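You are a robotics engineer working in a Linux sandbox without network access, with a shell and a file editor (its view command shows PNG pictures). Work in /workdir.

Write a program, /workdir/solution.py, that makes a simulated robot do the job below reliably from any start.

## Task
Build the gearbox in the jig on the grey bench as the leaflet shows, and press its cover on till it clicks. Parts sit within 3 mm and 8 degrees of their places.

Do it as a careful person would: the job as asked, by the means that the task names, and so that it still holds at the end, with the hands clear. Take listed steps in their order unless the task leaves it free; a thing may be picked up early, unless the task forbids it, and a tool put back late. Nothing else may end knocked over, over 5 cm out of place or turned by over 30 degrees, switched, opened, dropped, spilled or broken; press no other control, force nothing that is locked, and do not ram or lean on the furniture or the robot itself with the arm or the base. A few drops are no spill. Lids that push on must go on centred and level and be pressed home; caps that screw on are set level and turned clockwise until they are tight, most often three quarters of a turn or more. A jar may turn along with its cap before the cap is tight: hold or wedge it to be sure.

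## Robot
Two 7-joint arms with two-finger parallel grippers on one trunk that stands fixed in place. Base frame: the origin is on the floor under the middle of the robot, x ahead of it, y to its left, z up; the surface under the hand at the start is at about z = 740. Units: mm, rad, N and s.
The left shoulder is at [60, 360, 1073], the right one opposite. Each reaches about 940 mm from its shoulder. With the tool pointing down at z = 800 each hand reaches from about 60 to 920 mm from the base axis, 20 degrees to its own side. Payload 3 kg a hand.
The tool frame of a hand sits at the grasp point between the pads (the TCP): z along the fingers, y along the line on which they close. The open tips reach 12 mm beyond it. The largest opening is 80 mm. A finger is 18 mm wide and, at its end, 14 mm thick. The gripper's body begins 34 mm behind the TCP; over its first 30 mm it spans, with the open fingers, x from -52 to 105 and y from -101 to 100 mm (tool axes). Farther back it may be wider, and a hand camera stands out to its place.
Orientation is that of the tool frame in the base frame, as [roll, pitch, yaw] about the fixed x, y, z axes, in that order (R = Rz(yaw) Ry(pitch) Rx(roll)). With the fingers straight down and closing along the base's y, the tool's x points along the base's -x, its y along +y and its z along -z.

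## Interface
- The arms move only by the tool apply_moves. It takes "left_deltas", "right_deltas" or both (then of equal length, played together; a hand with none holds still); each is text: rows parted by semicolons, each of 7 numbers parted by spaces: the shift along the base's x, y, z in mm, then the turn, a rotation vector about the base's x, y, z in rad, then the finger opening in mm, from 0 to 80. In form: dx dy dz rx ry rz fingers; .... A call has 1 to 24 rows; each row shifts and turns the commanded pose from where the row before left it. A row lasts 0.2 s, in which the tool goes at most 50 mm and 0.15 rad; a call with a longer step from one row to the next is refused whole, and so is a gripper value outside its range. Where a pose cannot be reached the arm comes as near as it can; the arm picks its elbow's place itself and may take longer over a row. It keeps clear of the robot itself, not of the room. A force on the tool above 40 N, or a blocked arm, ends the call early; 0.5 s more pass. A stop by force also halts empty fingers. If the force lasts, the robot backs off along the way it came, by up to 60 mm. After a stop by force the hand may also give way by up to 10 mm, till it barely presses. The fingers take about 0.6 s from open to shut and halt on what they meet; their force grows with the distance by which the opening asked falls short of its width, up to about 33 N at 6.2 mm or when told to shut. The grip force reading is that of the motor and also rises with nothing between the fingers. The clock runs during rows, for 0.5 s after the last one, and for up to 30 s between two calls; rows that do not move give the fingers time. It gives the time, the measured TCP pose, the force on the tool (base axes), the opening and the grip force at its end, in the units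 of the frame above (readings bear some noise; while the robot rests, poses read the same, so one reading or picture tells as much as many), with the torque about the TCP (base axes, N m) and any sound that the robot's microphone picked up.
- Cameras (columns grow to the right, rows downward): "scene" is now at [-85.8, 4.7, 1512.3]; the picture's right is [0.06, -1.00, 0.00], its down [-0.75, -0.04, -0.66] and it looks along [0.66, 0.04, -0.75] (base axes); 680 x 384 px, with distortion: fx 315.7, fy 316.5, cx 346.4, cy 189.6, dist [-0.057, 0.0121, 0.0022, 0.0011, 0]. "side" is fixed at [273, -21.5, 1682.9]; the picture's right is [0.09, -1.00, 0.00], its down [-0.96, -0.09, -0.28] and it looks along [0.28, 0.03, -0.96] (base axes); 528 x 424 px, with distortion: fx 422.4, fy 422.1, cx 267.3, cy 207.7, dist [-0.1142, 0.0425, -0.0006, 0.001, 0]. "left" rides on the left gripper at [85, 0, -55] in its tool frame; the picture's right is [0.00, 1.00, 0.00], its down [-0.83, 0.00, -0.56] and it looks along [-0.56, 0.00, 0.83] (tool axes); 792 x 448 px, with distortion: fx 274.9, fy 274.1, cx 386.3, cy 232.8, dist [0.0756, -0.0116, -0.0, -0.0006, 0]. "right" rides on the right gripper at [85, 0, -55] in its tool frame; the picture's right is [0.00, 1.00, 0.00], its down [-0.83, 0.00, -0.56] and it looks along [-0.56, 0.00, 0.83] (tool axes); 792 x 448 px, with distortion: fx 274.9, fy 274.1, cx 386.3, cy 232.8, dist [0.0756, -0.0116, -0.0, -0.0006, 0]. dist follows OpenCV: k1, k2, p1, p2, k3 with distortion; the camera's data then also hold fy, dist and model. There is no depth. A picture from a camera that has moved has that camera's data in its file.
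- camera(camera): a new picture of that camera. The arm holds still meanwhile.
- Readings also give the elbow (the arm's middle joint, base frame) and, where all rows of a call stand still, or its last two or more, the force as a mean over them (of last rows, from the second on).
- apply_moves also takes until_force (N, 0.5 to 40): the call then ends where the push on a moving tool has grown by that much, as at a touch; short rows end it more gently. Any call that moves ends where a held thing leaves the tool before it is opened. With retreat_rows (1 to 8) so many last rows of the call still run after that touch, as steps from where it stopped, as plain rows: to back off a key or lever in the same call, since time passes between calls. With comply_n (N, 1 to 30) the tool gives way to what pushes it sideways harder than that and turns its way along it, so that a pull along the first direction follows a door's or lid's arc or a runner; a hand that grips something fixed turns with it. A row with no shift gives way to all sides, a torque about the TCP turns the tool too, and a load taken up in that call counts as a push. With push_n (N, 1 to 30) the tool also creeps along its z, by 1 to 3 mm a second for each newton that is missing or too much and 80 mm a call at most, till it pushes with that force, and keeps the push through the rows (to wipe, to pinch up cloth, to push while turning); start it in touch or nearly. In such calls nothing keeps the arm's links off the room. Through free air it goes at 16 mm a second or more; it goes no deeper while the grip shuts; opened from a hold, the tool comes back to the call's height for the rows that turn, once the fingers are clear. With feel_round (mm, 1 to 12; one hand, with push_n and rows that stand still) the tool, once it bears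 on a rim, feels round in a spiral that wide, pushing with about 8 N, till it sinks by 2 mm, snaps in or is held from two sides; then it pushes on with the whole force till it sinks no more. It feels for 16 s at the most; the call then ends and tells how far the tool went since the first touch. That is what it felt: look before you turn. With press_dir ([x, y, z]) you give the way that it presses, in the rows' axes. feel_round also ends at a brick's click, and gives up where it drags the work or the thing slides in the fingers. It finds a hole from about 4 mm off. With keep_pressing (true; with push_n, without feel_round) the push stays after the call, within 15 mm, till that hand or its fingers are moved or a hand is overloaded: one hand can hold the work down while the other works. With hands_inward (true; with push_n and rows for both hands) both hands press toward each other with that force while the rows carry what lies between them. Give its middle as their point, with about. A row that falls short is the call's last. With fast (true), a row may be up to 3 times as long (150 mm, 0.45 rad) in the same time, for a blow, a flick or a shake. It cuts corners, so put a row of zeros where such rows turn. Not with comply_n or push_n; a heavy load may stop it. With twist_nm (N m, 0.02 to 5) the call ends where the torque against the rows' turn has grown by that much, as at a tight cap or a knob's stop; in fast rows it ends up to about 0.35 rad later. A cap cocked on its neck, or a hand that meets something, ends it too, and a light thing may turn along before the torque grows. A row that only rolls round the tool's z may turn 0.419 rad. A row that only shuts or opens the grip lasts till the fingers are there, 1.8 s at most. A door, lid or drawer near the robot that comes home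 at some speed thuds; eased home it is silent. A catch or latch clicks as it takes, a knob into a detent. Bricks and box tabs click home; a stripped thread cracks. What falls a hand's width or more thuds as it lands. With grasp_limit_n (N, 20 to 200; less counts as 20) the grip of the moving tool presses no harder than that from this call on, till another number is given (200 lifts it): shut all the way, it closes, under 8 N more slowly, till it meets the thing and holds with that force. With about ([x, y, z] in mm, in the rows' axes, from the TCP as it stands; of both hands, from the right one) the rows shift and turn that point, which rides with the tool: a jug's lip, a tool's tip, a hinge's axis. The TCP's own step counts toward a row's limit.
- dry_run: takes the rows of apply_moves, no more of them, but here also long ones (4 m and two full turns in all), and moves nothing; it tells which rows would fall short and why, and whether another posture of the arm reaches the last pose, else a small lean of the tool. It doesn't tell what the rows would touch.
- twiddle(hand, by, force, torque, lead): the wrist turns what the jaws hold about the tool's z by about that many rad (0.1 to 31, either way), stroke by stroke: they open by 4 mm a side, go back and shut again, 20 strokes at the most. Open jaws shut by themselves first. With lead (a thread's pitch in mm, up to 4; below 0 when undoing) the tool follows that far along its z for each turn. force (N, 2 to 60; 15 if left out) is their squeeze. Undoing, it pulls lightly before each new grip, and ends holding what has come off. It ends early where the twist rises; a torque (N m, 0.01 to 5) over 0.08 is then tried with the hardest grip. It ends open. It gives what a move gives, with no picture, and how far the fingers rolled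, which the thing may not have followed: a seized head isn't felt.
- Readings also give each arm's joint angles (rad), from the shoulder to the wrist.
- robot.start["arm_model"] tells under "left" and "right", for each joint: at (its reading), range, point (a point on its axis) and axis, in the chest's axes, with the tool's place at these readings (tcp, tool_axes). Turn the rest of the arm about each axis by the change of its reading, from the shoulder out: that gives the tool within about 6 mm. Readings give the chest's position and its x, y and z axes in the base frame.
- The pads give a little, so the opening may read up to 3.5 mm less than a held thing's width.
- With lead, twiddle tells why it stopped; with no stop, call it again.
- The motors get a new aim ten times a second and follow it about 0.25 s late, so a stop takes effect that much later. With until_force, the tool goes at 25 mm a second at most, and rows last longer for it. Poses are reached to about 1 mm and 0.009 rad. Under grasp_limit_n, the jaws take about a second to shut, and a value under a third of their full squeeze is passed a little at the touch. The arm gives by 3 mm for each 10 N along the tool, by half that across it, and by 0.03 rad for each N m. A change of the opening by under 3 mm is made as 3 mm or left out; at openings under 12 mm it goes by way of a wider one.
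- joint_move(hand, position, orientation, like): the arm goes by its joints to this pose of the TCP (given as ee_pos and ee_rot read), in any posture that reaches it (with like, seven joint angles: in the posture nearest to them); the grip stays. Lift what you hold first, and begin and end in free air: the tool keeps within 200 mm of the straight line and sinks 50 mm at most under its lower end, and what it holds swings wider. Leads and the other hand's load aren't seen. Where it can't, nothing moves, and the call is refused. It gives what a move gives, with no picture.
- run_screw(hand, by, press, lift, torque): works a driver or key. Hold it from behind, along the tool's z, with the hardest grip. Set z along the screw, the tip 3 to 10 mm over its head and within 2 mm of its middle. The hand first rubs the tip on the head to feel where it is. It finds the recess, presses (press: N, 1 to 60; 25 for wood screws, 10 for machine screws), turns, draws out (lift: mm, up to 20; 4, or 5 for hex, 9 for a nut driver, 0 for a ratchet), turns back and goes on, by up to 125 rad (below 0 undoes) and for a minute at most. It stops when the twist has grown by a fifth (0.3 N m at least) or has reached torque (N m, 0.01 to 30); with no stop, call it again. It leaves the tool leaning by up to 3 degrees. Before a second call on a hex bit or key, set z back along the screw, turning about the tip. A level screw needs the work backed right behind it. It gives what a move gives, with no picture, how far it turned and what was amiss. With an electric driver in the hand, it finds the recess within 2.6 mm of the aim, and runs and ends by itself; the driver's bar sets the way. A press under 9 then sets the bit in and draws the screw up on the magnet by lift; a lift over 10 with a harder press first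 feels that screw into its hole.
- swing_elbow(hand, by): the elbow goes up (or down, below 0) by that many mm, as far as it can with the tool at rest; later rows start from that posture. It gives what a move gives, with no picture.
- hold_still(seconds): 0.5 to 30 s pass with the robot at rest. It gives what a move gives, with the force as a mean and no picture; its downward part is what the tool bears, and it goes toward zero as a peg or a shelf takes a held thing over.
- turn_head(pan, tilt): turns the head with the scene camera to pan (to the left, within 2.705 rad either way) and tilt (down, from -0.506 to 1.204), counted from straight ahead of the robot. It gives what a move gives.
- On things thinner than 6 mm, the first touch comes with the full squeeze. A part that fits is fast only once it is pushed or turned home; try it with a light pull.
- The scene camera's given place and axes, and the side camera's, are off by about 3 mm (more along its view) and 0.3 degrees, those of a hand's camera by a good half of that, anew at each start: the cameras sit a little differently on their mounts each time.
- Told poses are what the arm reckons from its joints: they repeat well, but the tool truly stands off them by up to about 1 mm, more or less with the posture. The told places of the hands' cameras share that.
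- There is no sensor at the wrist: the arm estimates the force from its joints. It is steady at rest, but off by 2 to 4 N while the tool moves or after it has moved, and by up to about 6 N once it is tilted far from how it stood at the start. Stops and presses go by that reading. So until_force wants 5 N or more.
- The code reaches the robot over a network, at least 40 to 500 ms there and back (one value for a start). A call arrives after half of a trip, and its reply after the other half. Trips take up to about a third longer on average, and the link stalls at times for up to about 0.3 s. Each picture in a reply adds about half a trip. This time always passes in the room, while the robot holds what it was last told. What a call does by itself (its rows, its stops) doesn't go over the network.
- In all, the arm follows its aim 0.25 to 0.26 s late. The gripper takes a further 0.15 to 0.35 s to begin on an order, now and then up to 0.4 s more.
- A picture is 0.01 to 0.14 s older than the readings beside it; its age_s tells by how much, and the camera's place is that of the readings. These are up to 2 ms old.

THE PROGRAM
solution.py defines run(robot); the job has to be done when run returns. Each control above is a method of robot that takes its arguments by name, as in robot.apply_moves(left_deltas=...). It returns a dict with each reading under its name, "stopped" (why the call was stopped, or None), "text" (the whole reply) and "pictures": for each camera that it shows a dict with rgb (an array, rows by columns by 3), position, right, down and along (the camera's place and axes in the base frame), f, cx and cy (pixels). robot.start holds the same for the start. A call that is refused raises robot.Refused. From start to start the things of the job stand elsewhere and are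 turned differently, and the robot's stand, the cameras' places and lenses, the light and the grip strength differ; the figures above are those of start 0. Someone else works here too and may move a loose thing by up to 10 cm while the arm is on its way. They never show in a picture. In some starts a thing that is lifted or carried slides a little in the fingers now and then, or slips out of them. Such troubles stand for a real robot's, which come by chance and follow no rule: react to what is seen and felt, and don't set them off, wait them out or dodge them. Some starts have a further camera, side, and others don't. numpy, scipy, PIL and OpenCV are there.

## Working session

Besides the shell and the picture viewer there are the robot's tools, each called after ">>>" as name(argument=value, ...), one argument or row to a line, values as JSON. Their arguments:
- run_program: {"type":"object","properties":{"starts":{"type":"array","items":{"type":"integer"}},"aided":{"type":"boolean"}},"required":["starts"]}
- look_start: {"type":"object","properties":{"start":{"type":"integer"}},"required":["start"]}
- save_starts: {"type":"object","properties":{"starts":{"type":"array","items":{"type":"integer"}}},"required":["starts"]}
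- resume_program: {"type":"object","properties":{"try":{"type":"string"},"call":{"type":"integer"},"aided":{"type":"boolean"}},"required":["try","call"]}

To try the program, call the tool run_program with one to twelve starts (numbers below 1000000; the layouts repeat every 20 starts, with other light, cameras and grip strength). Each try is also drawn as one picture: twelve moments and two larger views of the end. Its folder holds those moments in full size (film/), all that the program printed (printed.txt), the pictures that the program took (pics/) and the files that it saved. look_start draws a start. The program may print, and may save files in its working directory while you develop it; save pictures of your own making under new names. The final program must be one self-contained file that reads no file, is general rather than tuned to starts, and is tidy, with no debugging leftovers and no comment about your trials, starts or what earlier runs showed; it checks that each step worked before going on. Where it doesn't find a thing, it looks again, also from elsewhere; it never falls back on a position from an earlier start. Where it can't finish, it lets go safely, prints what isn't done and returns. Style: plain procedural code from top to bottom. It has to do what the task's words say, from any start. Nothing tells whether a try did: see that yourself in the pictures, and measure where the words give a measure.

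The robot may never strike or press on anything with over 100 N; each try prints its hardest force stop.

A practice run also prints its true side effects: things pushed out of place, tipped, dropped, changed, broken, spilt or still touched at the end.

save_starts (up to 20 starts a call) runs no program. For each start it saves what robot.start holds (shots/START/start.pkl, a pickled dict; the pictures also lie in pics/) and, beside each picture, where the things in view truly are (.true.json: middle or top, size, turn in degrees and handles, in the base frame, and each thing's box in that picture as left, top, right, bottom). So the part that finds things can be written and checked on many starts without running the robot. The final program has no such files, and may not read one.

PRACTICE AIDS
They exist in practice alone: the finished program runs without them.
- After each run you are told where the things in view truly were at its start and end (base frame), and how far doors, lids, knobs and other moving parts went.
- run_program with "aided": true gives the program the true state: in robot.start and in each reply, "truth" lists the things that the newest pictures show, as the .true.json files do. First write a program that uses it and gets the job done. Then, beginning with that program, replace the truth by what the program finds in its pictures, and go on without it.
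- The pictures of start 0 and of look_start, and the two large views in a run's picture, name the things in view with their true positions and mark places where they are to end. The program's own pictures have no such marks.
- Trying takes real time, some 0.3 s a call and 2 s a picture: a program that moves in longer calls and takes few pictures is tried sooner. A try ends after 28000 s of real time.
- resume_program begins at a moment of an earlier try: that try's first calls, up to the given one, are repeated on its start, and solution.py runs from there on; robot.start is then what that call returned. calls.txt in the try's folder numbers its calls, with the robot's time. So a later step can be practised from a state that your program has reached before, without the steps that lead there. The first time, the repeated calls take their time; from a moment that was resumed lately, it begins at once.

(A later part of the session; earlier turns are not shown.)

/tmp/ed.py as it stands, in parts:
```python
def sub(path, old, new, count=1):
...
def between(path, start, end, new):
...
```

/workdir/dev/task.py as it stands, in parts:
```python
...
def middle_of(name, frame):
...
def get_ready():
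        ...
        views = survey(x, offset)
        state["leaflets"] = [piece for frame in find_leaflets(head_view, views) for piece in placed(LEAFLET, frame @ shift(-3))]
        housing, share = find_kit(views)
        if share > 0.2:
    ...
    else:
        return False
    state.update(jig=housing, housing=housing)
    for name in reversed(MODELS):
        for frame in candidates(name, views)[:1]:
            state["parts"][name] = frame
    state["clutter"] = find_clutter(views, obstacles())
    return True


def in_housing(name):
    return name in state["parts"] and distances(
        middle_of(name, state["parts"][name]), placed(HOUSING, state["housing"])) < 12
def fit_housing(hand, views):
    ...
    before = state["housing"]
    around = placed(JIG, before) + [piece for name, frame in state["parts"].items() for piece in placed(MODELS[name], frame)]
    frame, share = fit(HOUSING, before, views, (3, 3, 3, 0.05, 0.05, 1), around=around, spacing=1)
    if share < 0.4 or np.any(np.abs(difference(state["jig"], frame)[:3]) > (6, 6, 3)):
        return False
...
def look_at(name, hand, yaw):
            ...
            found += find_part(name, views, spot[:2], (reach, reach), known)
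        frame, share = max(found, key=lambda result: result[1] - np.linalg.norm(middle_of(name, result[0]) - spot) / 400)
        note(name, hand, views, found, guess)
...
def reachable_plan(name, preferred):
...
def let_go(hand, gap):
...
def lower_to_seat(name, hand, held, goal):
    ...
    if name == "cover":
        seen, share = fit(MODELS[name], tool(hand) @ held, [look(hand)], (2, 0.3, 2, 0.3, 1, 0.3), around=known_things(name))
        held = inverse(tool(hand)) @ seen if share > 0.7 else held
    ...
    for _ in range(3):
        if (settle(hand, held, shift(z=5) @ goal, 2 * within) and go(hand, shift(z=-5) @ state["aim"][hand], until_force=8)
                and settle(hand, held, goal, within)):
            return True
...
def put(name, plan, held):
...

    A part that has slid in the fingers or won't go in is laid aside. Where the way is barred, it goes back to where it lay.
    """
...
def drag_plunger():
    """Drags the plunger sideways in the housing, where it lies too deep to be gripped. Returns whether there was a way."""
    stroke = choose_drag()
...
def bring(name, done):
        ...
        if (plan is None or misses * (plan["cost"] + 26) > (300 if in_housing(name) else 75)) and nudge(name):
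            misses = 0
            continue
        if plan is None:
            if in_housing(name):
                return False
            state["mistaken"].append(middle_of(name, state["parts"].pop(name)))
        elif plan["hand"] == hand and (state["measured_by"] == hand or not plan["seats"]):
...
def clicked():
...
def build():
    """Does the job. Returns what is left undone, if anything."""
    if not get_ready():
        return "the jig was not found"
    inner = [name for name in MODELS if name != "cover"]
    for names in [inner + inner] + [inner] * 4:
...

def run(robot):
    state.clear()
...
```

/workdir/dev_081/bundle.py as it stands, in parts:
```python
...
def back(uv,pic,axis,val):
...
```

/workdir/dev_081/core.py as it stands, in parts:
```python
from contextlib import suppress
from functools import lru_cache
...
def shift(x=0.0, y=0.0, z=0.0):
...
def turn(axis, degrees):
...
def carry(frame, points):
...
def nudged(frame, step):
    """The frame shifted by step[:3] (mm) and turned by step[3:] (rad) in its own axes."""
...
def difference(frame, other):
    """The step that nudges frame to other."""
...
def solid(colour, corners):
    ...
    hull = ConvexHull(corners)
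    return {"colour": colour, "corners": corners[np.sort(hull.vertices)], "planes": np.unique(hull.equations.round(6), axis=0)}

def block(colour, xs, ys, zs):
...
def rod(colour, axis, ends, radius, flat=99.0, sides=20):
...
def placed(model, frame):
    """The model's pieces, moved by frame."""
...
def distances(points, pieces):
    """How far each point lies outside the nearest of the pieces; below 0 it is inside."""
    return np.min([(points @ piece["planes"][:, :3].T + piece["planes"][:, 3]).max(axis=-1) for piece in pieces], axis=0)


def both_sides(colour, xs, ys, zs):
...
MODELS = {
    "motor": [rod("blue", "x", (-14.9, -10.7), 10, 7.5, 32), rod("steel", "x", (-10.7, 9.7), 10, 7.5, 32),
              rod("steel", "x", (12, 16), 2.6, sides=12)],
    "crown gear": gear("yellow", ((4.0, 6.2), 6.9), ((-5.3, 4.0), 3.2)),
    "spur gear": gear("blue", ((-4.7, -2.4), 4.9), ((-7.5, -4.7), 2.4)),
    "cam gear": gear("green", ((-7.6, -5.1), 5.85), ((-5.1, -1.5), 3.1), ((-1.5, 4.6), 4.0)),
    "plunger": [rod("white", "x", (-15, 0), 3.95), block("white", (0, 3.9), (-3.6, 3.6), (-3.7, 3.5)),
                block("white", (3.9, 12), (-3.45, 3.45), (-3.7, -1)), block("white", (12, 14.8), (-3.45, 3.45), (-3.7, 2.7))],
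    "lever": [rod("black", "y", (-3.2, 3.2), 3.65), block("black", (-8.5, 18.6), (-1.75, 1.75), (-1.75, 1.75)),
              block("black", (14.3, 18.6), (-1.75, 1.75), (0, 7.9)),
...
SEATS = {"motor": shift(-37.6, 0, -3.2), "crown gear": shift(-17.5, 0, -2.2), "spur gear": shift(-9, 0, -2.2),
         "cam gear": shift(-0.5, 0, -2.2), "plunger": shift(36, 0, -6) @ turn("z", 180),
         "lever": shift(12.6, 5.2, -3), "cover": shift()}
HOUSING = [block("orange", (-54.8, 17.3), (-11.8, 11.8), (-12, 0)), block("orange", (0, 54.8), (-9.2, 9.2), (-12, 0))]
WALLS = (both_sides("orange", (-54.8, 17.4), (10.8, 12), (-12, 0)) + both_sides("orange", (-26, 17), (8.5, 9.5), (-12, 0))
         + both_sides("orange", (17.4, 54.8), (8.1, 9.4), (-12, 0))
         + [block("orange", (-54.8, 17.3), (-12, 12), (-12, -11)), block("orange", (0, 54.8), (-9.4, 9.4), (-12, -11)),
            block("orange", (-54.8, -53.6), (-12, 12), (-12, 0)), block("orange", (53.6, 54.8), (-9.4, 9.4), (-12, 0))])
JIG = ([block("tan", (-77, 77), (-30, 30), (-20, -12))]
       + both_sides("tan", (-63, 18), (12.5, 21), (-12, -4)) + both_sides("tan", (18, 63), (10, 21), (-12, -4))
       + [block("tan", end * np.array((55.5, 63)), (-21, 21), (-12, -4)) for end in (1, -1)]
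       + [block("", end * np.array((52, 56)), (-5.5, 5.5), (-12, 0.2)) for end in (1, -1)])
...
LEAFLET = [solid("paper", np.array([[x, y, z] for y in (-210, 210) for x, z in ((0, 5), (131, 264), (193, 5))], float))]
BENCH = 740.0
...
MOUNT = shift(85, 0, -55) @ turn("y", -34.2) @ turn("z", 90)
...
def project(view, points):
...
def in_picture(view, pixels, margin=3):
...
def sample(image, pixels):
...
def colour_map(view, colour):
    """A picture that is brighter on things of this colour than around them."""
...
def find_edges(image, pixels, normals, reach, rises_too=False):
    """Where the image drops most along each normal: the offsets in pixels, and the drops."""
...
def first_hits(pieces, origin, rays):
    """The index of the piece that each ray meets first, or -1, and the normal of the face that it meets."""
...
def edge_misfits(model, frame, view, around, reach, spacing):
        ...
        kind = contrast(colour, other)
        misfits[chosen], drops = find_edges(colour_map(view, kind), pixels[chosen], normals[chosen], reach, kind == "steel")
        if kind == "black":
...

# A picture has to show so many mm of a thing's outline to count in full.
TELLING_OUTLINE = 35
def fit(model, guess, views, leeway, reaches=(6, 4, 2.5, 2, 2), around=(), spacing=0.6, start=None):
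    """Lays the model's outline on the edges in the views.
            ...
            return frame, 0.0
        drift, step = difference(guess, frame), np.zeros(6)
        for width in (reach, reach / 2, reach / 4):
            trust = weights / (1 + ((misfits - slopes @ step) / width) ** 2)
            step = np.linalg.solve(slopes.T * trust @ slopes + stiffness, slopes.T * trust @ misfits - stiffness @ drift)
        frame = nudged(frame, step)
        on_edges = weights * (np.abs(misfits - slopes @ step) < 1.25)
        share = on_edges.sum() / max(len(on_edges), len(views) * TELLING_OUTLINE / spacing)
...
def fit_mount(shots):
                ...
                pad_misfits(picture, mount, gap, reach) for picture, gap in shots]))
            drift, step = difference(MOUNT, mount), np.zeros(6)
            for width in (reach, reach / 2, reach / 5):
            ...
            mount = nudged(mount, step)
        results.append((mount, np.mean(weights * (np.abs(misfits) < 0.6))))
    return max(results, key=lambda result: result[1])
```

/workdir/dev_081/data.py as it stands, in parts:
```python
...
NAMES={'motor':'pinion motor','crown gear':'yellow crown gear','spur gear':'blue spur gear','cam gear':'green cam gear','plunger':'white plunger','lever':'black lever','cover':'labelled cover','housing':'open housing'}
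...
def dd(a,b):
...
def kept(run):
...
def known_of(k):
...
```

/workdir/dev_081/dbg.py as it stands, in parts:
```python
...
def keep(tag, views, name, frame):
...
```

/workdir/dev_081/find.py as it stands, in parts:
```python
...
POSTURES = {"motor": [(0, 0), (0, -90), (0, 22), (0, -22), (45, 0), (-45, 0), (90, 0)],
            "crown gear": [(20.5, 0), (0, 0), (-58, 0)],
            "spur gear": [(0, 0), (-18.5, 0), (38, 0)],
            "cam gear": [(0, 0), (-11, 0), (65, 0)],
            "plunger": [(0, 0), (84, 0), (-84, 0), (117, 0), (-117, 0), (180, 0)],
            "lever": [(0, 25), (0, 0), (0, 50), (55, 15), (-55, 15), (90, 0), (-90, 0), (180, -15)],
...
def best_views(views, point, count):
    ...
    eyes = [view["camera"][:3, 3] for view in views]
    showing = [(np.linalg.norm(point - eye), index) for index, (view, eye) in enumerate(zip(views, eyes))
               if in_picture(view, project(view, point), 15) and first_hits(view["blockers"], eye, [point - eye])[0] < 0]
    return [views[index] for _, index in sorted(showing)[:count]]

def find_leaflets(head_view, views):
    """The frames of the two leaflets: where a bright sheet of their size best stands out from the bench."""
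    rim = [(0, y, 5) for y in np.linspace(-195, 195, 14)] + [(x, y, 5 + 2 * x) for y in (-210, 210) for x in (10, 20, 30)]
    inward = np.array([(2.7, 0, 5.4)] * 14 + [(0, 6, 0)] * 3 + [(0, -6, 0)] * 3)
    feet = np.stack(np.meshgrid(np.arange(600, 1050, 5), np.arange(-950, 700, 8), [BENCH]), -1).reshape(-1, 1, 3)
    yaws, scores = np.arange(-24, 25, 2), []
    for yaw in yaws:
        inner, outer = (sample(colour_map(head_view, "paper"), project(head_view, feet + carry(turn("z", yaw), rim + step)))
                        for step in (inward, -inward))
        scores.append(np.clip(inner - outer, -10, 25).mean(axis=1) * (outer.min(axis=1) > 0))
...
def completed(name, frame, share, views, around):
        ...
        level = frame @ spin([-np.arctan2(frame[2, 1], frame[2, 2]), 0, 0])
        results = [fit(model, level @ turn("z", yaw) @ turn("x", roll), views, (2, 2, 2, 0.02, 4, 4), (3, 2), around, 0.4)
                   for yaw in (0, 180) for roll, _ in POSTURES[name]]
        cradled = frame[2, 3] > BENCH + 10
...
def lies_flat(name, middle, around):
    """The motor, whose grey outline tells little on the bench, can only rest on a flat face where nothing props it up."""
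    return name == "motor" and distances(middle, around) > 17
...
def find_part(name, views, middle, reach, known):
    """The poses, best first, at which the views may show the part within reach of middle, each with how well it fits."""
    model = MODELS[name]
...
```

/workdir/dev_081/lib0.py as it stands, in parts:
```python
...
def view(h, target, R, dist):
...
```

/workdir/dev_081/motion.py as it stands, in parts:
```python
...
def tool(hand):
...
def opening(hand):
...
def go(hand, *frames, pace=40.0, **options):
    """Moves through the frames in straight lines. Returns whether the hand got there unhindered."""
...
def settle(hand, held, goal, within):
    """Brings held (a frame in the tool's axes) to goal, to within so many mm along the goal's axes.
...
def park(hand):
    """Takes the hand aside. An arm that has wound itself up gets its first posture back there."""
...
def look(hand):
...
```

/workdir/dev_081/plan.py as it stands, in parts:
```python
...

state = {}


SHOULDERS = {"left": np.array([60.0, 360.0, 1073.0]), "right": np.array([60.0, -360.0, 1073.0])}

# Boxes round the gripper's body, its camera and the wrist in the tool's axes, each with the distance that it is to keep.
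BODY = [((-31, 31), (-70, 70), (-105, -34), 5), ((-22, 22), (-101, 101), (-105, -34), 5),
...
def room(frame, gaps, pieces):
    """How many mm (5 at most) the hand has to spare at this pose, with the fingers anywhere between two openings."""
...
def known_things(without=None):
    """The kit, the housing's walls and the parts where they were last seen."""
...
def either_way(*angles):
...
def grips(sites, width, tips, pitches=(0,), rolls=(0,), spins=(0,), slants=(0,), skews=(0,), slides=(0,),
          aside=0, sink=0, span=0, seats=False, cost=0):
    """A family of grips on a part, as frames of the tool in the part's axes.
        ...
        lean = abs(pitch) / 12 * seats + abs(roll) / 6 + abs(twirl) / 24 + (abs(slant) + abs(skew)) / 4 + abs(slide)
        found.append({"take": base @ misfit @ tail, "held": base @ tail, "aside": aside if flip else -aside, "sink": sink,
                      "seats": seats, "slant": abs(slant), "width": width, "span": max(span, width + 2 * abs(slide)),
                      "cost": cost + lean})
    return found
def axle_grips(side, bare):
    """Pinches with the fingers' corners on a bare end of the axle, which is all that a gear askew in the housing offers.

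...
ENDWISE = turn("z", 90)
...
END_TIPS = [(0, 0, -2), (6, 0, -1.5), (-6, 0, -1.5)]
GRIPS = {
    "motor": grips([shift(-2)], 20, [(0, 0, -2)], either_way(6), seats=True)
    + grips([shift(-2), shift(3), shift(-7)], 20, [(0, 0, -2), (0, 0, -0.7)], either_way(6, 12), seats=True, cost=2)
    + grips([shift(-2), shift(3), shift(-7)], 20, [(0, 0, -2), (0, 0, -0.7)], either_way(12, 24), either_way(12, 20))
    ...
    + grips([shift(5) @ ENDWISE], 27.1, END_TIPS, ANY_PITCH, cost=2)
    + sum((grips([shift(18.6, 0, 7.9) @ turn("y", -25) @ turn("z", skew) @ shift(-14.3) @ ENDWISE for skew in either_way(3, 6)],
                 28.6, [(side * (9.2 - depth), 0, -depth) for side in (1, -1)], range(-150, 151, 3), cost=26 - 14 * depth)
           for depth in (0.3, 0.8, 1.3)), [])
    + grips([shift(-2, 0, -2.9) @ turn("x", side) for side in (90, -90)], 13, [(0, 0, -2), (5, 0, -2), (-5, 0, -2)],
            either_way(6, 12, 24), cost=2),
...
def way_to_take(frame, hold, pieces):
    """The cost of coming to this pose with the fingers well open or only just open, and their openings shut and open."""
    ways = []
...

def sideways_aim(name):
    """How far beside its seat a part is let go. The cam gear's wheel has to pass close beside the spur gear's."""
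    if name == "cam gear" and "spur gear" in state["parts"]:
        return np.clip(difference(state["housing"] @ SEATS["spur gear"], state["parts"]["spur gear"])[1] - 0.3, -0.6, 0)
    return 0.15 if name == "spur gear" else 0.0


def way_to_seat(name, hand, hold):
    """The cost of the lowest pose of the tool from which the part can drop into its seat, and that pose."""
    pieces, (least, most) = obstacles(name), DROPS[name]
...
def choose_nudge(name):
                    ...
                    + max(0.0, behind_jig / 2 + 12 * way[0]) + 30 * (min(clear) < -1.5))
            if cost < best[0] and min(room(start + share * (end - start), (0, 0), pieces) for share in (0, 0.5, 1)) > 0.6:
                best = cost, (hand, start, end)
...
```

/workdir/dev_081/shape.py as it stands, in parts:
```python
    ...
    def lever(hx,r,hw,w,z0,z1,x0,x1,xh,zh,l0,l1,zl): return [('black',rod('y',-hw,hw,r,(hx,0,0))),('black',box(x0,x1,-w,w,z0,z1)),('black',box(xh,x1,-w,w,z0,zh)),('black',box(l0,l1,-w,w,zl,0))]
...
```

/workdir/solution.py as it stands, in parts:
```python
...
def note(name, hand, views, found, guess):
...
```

```bash
cd /workdir; cat > /tmp/c.py <<'E'
import sys,glob; sys.path.insert(0,'/workdir/dev')
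from data import *
np.set_printoptions(precision=1,suppress=True,linewidth=200)
for run in ['055_start72','055_start75','055_start77','063_start95','076_start115','081_start122']+['088_start%d'%s for s in range(132,144)]:
    for k in kept(run):
        if k['tag']=='hand' and k['name']=='cover' and k['frame'][2,3]>770 and np.linalg.norm(k['frame'][:2,3]-k['housing'][:2,3])<10:
            t=k['truth'][NAMES['cover']]; out=[]
            for lee in (0.3,3,8):
                F,s=fit(MODELS['cover'],k['frame'],k['views'],(2,0.3,2,lee,1,0.3),around=known_of(k))
                out.append('%s %.2f'%(dd(k['frame'],F)[[1,2,3]],s))
            print(run,k['call'],'tilt',t['tilt'],*out)
E
OMP_NUM_THREADS=1 python /tmp/c.py
```

```text
055_start72 756 tilt 9 [ 0.2 -1.3  0.3] 0.84 [ 1.  -0.9  8.5] 0.93 [ 1.  -0.8  8.7] 0.93
055_start75 443 tilt 6 [-0.   0.  -0.3] 0.87 [-0.5  0.1 -6. ] 0.97 [-0.5  0.1 -6.2] 0.97
055_start77 653 tilt 1 [0.1 0.8 0.3] 0.94 [0.2 0.7 1.3] 0.94 [0.2 0.7 1.3] 0.94
055_start77 728 tilt 2 [-0.  -2.8 -0.1] 1.00 [-0.1 -2.8 -0.5] 1.00 [-0.1 -2.8 -0.5] 1.00
063_start95 489 tilt 7 [-0.   0.2 -0.4] 0.84 [-0.6  0.4 -6.9] 0.96 [-0.6  0.4 -7.1] 0.95
076_start115 477 tilt 6 [-0.1  0.3 -0.4] 0.87 [-0.5  0.5 -5.6] 0.97 [-0.6  0.5 -5.7] 0.97
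081_start122 533 tilt 0 [ 0.2  1.1 -0. ] 0.95 [ 0.2  1.1 -0. ] 0.95 [ 0.2  1.1 -0. ] 0.95
088_start132 488 tilt 0 [-0.2  0.2  0. ] 0.90 [-0.2  0.2 -0.1] 0.91 [-0.2  0.3  0.1] 0.90
088_start133 494 tilt 8 [-0.   0.4 -0.3] 0.84 [-0.7  0.7 -7.9] 0.96 [-0.7  0.7 -8.1] 0.96
088_start134 523 tilt 0 [-0.   0.2  0. ] 0.97 [-0.   0.2  0. ] 0.97 [-0.   0.2  0. ] 0.97
088_start135 395 tilt 5 [-0.1  0.1 -0.4] 0.89 [-0.5  0.2 -4.8] 0.97 [-0.5  0.3 -4.8] 0.97
088_start135 515 tilt 1 [-0.   0.1 -0.2] 0.94 [-0.1  0.1 -0.6] 0.95 [-0.1  0.1 -0.6] 0.95
088_start136 846 tilt 0 [ 0.  -1.1  0.1] 0.96 [ 0.1 -1.   0.5] 0.96 [ 0.1 -1.   0.5] 0.96
088_start137 657 tilt 0 [-0.   0.3 -0. ] 0.97 [-0.   0.4 -0.1] 0.97 [-0.   0.4 -0.1] 0.97
088_start138 463 tilt 8 [-0.2 -0.3 -0.3] 0.85 [-0.8 -0.1 -7.5] 0.96 [-0.8 -0.1 -7.7] 0.96
088_start139 507 tilt 2 [0.  0.3 0.3] 0.97 [0.1 0.3 1.4] 0.97 [0.1 0.3 1.4] 0.97
088_start140 573 tilt 1 [-0.   0.5 -0.2] 0.97 [-0.1  0.5 -0.6] 0.97 [-0.1  0.5 -0.6] 0.97
088_start141 563 tilt 0 [-0.  -0.3 -0.1] 0.97 [-0.1 -0.4 -0.5] 0.97 [-0.1 -0.4 -0.5] 0.97
088_start141 687 tilt 1 [-0.  -0.1 -0.3] 0.99 [-0.1 -0.1 -1. ] 0.99 [-0.1 -0.1 -1. ] 0.99
088_start142 539 tilt 8 [-0.  -7.5 -0.1] 0.89 [-0.1 -7.5 -0.6] 0.89 [-0.1 -7.5 -0.6] 0.90
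088_start142 574 tilt 1 [-0.   0.6 -0.3] 0.97 [-0.1  0.6 -1.3] 0.97 [-0.1  0.6 -1.4] 0.97
088_start143 457 tilt 2 [-0.1 -0.1 -0.3] 0.97 [-0.2 -0.1 -1.3] 0.97 [-0.2 -0.1 -1.4] 0.97
```

```bash
cd /tmp; cat > e.py <<'E'
from ed import *
sub('task.py', "(2, 0.3, 2, 0.3, 1, 0.3), around=known_things(name))", "(2, 0.3, 2, 5, 1, 0.3), around=known_things(name))")
between('plan.py', 'def sideways_aim(name):', 'def way_to_seat', '''def sideways_aim(name):
    """How far beside its seat a part is let go: the cam gear passes close by the spur gear, the cover by the lever."""
    if name == "cam gear" and "spur gear" in state["parts"]:
        spur_off = difference(state["housing"] @ SEATS["spur gear"], state["parts"]["spur gear"])[1]
        return np.clip(spur_off - 0.3, -0.6, 0)
    return {"spur gear": 0.15, "cover": 0.4}.get(name, 0.0)


''')
E
python e.py; cd /workdir; cat > final.sh <<'E'
cd /workdir; cat dev/core.py dev/find.py dev/plan.py dev/motion.py dev/task.py | grep -v '^ *note[_a-z]*(' > solution.py; python -c "import solution"
E
sh final.sh; wc solution.py; awk 'length>120{print FILENAME":"FNR": "length}' dev/core.py dev/find.py dev/plan.py dev/motion.py dev/task.py | tr '\n' ' '; python -m pyflakes solution.py; python - <<'E'
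import ast,re
s=open('/workdir/solution.py').read(); t=ast.parse(s)
names=[n.name for n in t.body if isinstance(n,ast.FunctionDef)]+[x.id for n in t.body if isinstance(n,ast.Assign) for tg in n.targets for x in ast.walk(tg) if isinstance(x,ast.Name)]
print([n for n in names if len(re.findall(r'\b'+n+r'\b',s))<2], len(names), len(set(names)))
E
```

```text
 1525  9848 74161 solution.py
dev/core.py:63: 127 dev/core.py:98: 121 dev/core.py:112: 126 dev/core.py:126: 122 dev/core.py:286: 124 dev/core.py:316: 121 dev/find.py:59: 121 dev/find.py:65: 122 dev/find.py:70: 124 dev/find.py:155: 122 dev/find.py:172: 122 dev/find.py:201: 121 dev/plan.py:10: 121 dev/plan.py:109: 122 dev/plan.py:116: 121 dev/plan.py:166: 128 dev/plan.py:167: 122 dev/plan.py:187: 121 dev/plan.py:328: 122 dev/task.py:47: 128 dev/task.py:69: 125 dev/task.py:107: 121 dev/task.py:230: 123 dev/task.py:234: 123 dev/task.py:244: 124 dev/task.py:281: 123 dev/task.py:381: 137 ['run'] 164 164
python3.13: No module named pyflakes
```

```bash
cd /tmp; cat > e.py <<'E'
from ed import *
sub('core.py', 'from contextlib import suppress', '''"""Builds the gearbox in its jig and presses the cover on.

The parts are found by laying the outlines of simple models on the pictures of the hands' cameras. Each part is
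gripped in a way for which there is room, laid down and gripped anew if that grip can't seat it, let go just above its
seat and looked at again. Lengths are in mm, and a frame is a 4 x 4 pose in the base frame unless another is named.
"""

from contextlib import suppress''')
sub('core.py', '''    return {"colour": colour, "corners": corners[np.sort(hull.vertices)], "planes": np.unique(hull.equations.round(6), axis=0)}''',
'''    planes = np.unique(hull.equations.round(6), axis=0)
    return {"colour": colour, "corners": corners[np.sort(hull.vertices)], "planes": planes}''')
sub('core.py', '''    return np.min([(points @ piece["planes"][:, :3].T + piece["planes"][:, 3]).max(axis=-1) for piece in pieces], axis=0)''',
'''    return np.min([(points @ piece["planes"][:, :3].T + piece["planes"][:, 3]).max(axis=-1)
                   for piece in pieces], axis=0)''')
sub('core.py', '''    "lever": [rod("black", "y", (-3.2, 3.2), 3.65),''', '''    "lever": [rod("black", "y", (-3.2, 3.2), 3.65),''')
sub('core.py', '''                block("white", (3.9, 12), (-3.45, 3.45), (-3.7, -1)), block("white", (12, 14.8), (-3.45, 3.45), (-3.7, 2.7))],''',
'''                block("white", (3.9, 12), (-3.45, 3.45), (-3.7, -1)),
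                block("white", (12, 14.8), (-3.45, 3.45), (-3.7, 2.7))],''')
between('core.py', 'WALLS = (', 'JIG = ', '''WALLS = (both_sides("orange", (-54.8, 17.4), (10.8, 12), (-12, 0))
         + both_sides("orange", (-26, 17), (8.5, 9.5), (-12, 0))
         + both_sides("orange", (17.4, 54.8), (8.1, 9.4), (-12, 0))
         + [block("orange", *sides) for sides in (
             ((-54.8, 17.3), (-12, 12), (-12, -11)), ((0, 54.8), (-9.4, 9.4), (-12, -11)),
             ((-54.8, -53.6), (-12, 12), (-12, 0)), ((53.6, 54.8), (-9.4, 9.4), (-12, 0)))])
''')
sub('core.py', '''        misfits[chosen], drops = find_edges(colour_map(view, kind), pixels[chosen], normals[chosen], reach, kind == "steel")''',
'''        image = colour_map(view, kind)
        misfits[chosen], drops = find_edges(image, pixels[chosen], normals[chosen], reach, kind == "steel")''')
sub('core.py', '''            step = np.linalg.solve(slopes.T * trust @ slopes + stiffness, slopes.T * trust @ misfits - stiffness @ drift)
        frame = nudged(frame, step)''', '''            step = np.linalg.solve(slopes.T * trust @ slopes + stiffness,
                                   slopes.T * trust @ misfits - stiffness @ drift)
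        frame = nudged(frame, step)''')
# one solver for both fits
between('core.py', "        drift, step = difference(guess, frame), np.zeros(6)", "        frame = nudged(frame, step)\n",
'''        step = best_step(misfits, weights, slopes, stiffness, difference(guess, frame), (reach, reach / 2, reach / 4))
''')
between('core.py', "            drift, step = difference(MOUNT, mount), np.zeros(6)", "        results.append((mount,",
'''            widths = reach, reach / 2, reach / 5
            mount = nudged(mount, best_step(misfits, weights, slopes, stiffness, difference(MOUNT, mount), widths))
''')
sub('core.py', '''# A picture has to show so many mm''', '''def best_step(misfits, weights, slopes, stiffness, drift, widths):
    """The nudge that best explains the misfits, trusting ever less those that lie further off than each width."""
    step = np.zeros(6)
    for width in widths:
        trust = weights / (1 + ((misfits - slopes @ step) / width) ** 2)
        step = np.linalg.solve(slopes.T * trust @ slopes + stiffness, slopes.T * trust @ misfits - stiffness @ drift)
    return step


# A picture has to show so many mm''')

sub('find.py', '''    showing = [(np.linalg.norm(point - eye), index) for index, (view, eye) in enumerate(zip(views, eyes))
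               if in_picture(view, project(view, point), 15) and first_hits(view["blockers"], eye, [point - eye])[0] < 0]''',
'''    showing = [(np.linalg.norm(point - eye), index) for index, (view, eye) in enumerate(zip(views, eyes))
               if in_picture(view, project(view, point), 15)
               and first_hits(view["blockers"], eye, [point - eye])[0] < 0]''')
sub('find.py', '''    rim = [(0, y, 5) for y in np.linspace(-195, 195, 14)] + [(x, y, 5 + 2 * x) for y in (-210, 210) for x in (10, 20, 30)]''',
'''    rim = [(0, y, 5) for y in np.linspace(-195, 195, 14)]
    rim += [(x, y, 5 + 2 * x) for y in (-210, 210) for x in (10, 20, 30)]''')
sub('find.py', '''        inner, outer = (sample(colour_map(head_view, "paper"), project(head_view, feet + carry(turn("z", yaw), rim + step)))
                        for step in (inward, -inward))''', '''        inner, outer = (sample(light, project(head_view, feet + carry(turn("z", yaw), rim + step)))
                        for step in (inward, -inward))''')
sub('find.py', '''    yaws, scores = np.arange(-24, 25, 2), []''', '''    light, yaws, scores = colour_map(head_view, "paper"), np.arange(-24, 25, 2), []''')
sub('find.py', '''        results = [fit(model, level @ turn("z", yaw) @ turn("x", roll), views, (2, 2, 2, 0.02, 4, 4), (3, 2), around, 0.4)
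                   for yaw in (0, 180) for roll, _ in POSTURES[name]]''', '''        guesses = [level @ turn("z", yaw) @ turn("x", roll) for yaw in (0, 180) for roll, _ in POSTURES[name]]
        results = [fit(model, guess, views, (2, 2, 2, 0.02, 4, 4), (3, 2), around, 0.4) for guess in guesses]''')
sub('find.py', '''"""The motor, whose grey outline tells little on the bench, can only rest on a flat face where nothing props it up."""''',
 '''"""The motor, whose grey outline tells little on the bench, rests on a flat face where nothing props it up."""''')
sub('find.py', '''"""The poses, best first, at which the views may show the part within reach of middle, each with how well it fits."""''',
 '''"""The poses, best first, at which the views may show the part within reach of middle, and how well each fits."""''')

sub('plan.py', '''state = {}

''', '''# What is known of the robot and the bench; begin() tells what it holds.
state = {}
''')
sub('plan.py', '''# Boxes round the gripper's body, its camera and the wrist in the tool's axes, each with the distance that it is to keep.''',
 '''# Boxes round the gripper's body, its camera and the wrist in the tool's axes, each with the distance it is to keep.''')
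sub('plan.py', '''        found.append({"take": base @ misfit @ tail, "held": base @ tail, "aside": aside if flip else -aside, "sink": sink,
                      "seats": seats, "slant": abs(slant), "width": width, "span": max(span, width + 2 * abs(slide)),
                      "cost": cost + lean})''', '''        found.append({"take": base @ misfit @ tail, "held": base @ tail, "aside": aside if flip else -aside,
                      "sink": sink, "seats": seats, "slant": abs(slant), "width": width,
                      "span": max(span, width + 2 * abs(slide)), "cost": cost + lean})''')
sub('plan.py', '''"""Pinches with the fingers' corners on a bare end of the axle, which is all that a gear askew in the housing offers.''',
 '''"""Pinches with the fingers' corners on a bare end of the axle, which is all that a gear askew in its bay offers.''')
between('plan.py', '''    + sum((grips([shift(18.6, 0, 7.9)''', '''    + grips([shift(-2, 0, -2.9)''', '''    + sum((grips(LEVER_DIAGONALS, 28.6, [(side * (9.2 - depth), 0, -depth) for side in (1, -1)], range(-150, 151, 3),
                 cost=26 - 14 * depth) for depth in (0.3, 0.8, 1.3)), [])
''')
sub('plan.py', '''GRIPS = {''', '''LEVER_DIAGONALS = [shift(18.6, 0, 7.9) @ turn("y", -25) @ turn("z", skew) @ shift(-14.3) @ ENDWISE
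                   for skew in either_way(3, 6)]
MOTOR_SITES = [shift(-2), shift(3), shift(-7)]
GRIPS = {''')
sub('plan.py', 'grips([shift(-2), shift(3), shift(-7)], 20', 'grips(MOTOR_SITES, 20', 3)
sub('plan.py', '''"""The cost of coming to this pose with the fingers well open or only just open, and their openings shut and open."""''',
 '''"""The cost of coming to this pose with the fingers well open or only just, and their openings shut and open."""''')
sub('plan.py', '''            if cost < best[0] and min(room(start + share * (end - start), (0, 0), pieces) for share in (0, 0.5, 1)) > 0.6:''',
'''            if cost < best[0] and min(room(pose, (0, 0), pieces) for pose in (start, (start + end) / 2, end)) > 0.6:''')

sub('task.py', '''        state["leaflets"] = [piece for frame in find_leaflets(head_view, views) for piece in placed(LEAFLET, frame @ shift(-3))]''',
'''        state["leaflets"] = [piece for frame in find_leaflets(head_view, views)
                             for piece in placed(LEAFLET, frame @ shift(-3))]''')
sub('task.py', '''    around = placed(JIG, before) + [piece for name, frame in state["parts"].items() for piece in placed(MODELS[name], frame)]''',
'''    around = placed(JIG, before)
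    for name, frame in state["parts"].items():
        around += placed(MODELS[name], frame)''')
sub('task.py', '''        frame, share = max(found, key=lambda result: result[1] - np.linalg.norm(middle_of(name, result[0]) - spot) / 400)''',
'''        frame, share = max(found, key=lambda seen: seen[1] - np.linalg.norm(middle_of(name, seen[0]) - spot) / 400)''')
sub('task.py', '''        seen, share = fit(MODELS[name], tool(hand) @ held, [look(hand)], (2, 0.3, 2, 5, 1, 0.3), around=known_things(name))''',
'''        leeway = 2, 0.3, 2, 5, 1, 0.3
        seen, share = fit(MODELS[name], tool(hand) @ held, [look(hand)], leeway, around=known_things(name))''')
sub('task.py', '''        if (settle(hand, held, shift(z=5) @ goal, 2 * within) and go(hand, shift(z=-5) @ state["aim"][hand], until_force=8)
                and settle(hand, held, goal, within)):''', '''        if (settle(hand, held, shift(z=5) @ goal, 2 * within)
                and go(hand, shift(z=-5) @ state["aim"][hand], until_force=8) and settle(hand, held, goal, within)):''')
sub('task.py', '''    A part that has slid in the fingers or won't go in is laid aside. Where the way is barred, it goes back to where it lay.''',
'''    A part that has slid in the fingers or won't go in is laid aside. Where the way is barred, it is put back.''')
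sub('task.py', '''"""Drags the plunger sideways in the housing, where it lies too deep to be gripped. Returns whether there was a way."""''',
'''"""Drags the plunger in the housing, where it lies too deep to be gripped. Returns whether there was a way to."""''')
s=open('/workdir/dev/task.py').read()
s=s[:s.index('def run(robot):')]+'''def begin(robot):
    state.clear()
    state.update(
        robot=robot,
        readings=robot.start,                 # the robot's last reply
        gap={"left": 80.0, "right": 80.0},    # the opening last asked of each hand
        hand="left",                          # the hand that has the work area
        mount={},                             # each camera's frame on its hand
        edge=100,                             # the x of the bench's front edge
        leaflets=[],                          # pieces to keep clear of
        clutter=[],
        parts={},                             # each part's frame, as last seen or put
        measured_by=None,                     # the hand that has measured the housing since it may have moved
        mistaken=[],                          # places where something else was taken for a part
        doubts=[],                            # poses that were tried or are out of reach: hand, frame and extra cost
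        sounds="",
        random=np.random.default_rng(0))
    state["aim"] = {hand: tool(hand) for hand in SHOULDERS}


def clear_hands():
    """Sets down whatever is still held, and takes both hands aside."""
    for hand in SHOULDERS:
        if state["readings"][hand + "_finger_force"] > 5 and opening(hand) > 0.5:
            go(hand, shift(z=BENCH - tool(hand)[2, 3]) @ tool(hand), until_force=5)
            let_go(hand, opening(hand) + 8)
        park(hand)


def run(robot):
    begin(robot)
    try:
        undone = build()
    except Exception as trouble:
        undone = "the work was broken off (%r)" % trouble
    clear_hands()
    print("Not finished: %s." % undone if undone else "The gearbox is built and its cover has clicked.")
'''
open('/workdir/dev/task.py','w').write(s)
E
python e.py; cd /workdir; sh final.sh; awk 'length>120{print FILENAME":"FNR": "length}' dev/core.py dev/find.py dev/plan.py dev/motion.py dev/task.py | tr '\n' ' '; sed -n 1,14p dev/plan.py; grep -n "def fit(" -A22 dev/core.py; grep -n "def fit_mount" -A16 dev/core.py
```

```text
# ---------------------------------------------------------------- room for the hand

# What is known of the robot and the bench; begin() tells what it holds.
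state = {}

SHOULDERS = {"left": np.array([60.0, 360.0, 1073.0]), "right": np.array([60.0, -360.0, 1073.0])}

# Boxes round the gripper's body, its camera and the wrist in the tool's axes, each with the distance it is to keep.
BODY = [((-31, 31), (-70, 70), (-105, -34), 5), ((-22, 22), (-101, 101), (-105, -34), 5),
        ((-53, -28), (-18, 18), (-78, -42), 5), ((31, 110), (-22, 22), (-80, -45), 5),
        ((-50, 50), (-50, 50), (-270, -105), 8)]

322:def fit(model, guess, views, leeway, reaches=(6, 4, 2.5, 2, 2), around=(), spacing=0.6, start=None):
323-    """Lays the model's outline on the edges in the views.
324-
325-    leeway: how far the frame may differ from the guess along (mm) and about (degrees) its own axes.
326-    Returns the frame and the share of the outline that lies on edges.
327-    """
328-    stiffness = np.diag(1 / (np.array(leeway, float) * np.r_[1, 1, 1, np.radians([1, 1, 1])]) ** 2)
329-    frame, share = guess if start is None else start, 0.0
330-    for reach in reaches:
331-        misfits, weights, slopes = map(np.concatenate, zip(*[
332-            edge_misfits(model, frame, view, around, reach, spacing) for view in views]))
333-        if len(misfits) < 8:
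334-            return frame, 0.0
335-        step = best_step(misfits, weights, slopes, stiffness, difference(guess, frame), (reach, reach / 2, reach / 4))
336-        frame = nudged(frame, step)
337-        on_edges = weights * (np.abs(misfits - slopes @ step) < 1.25)
338-        share = on_edges.sum() / max(len(on_edges), len(views) * TELLING_OUTLINE / spacing)
339-    return frame, share
340-
341-
342-def pad_misfits(picture, mount, gap, reach):
343-    """How far the pads' edges are seen off their expected places, how sure that is, and how a nudge moves them."""
344-    view = make_view(picture, mount)
357:def fit_mount(shots):
358-    """The camera's true place on the hand, from pictures of the fingers at known openings, and how well it fits."""
359-    stiffness = np.diag(0.1 / np.r_[2, 2, 5, np.radians([0.3, 0.3, 0.3])] ** 2)
360-    results = []
361-    for depth in (0, -5, 5):
362-        mount = MOUNT @ shift(z=depth)
363-        for reach in (10, 7, 4, 2, 2):
364-            misfits, weights, slopes = map(np.concatenate, zip(*[
365-                pad_misfits(picture, mount, gap, reach) for picture, gap in shots]))
366-            widths = reach, reach / 2, reach / 5
367-            mount = nudged(mount, best_step(misfits, weights, slopes, stiffness, difference(MOUNT, mount), widths))
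368-        results.append((mount, np.mean(weights * (np.abs(misfits) < 0.6))))
369-    return max(results, key=lambda result: result[1])
```

```bash
cd /workdir; grep -n "start=" dev/core.py dev/find.py dev/plan.py dev/motion.py dev/task.py; cd /tmp; cat > e.py <<'E'
from ed import *
sub('core.py', "around=(), spacing=0.6, start=None):", "around=(), spacing=0.6):")
sub('core.py', "guess if start is None else start, 0.0", "guess, 0.0")
sub('task.py', '''            return False
        plan = None if done(name) else reachable_plan(name, hand)
''', '''            return False

        # Look closely, with the hand and from the side that will take the part.
        plan = None if done(name) else reachable_plan(name, hand)
''')
sub('task.py', '''            return True
        plan = reachable_plan(name, hand)
''', '''            return True

        # A part that offers no grip, or is missed again and again, is pushed to a better place.
        plan = reachable_plan(name, hand)
''')
sub('task.py', '''            misses = 0
            continue
        if plan is None:
''', '''            misses = 0
            continue

        # Only the hand that has seen the part, and the housing if it goes there, may take it.
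        if plan is None:
''')
sub('task.py', '''    """Does the job. Returns what is left undone, if anything."""''', '''    """Does the job. Returns what is left undone, if anything.

    All the inner parts are checked once more before the cover goes on, and again whenever it has had to come off.
    """''')
E
python e.py; cd /workdir; sh build.sh
```

```text
dev/core.py:322:def fit(model, guess, views, leeway, reaches=(6, 4, 2.5, 2, 2), around=(), spacing=0.6, start=None):
```

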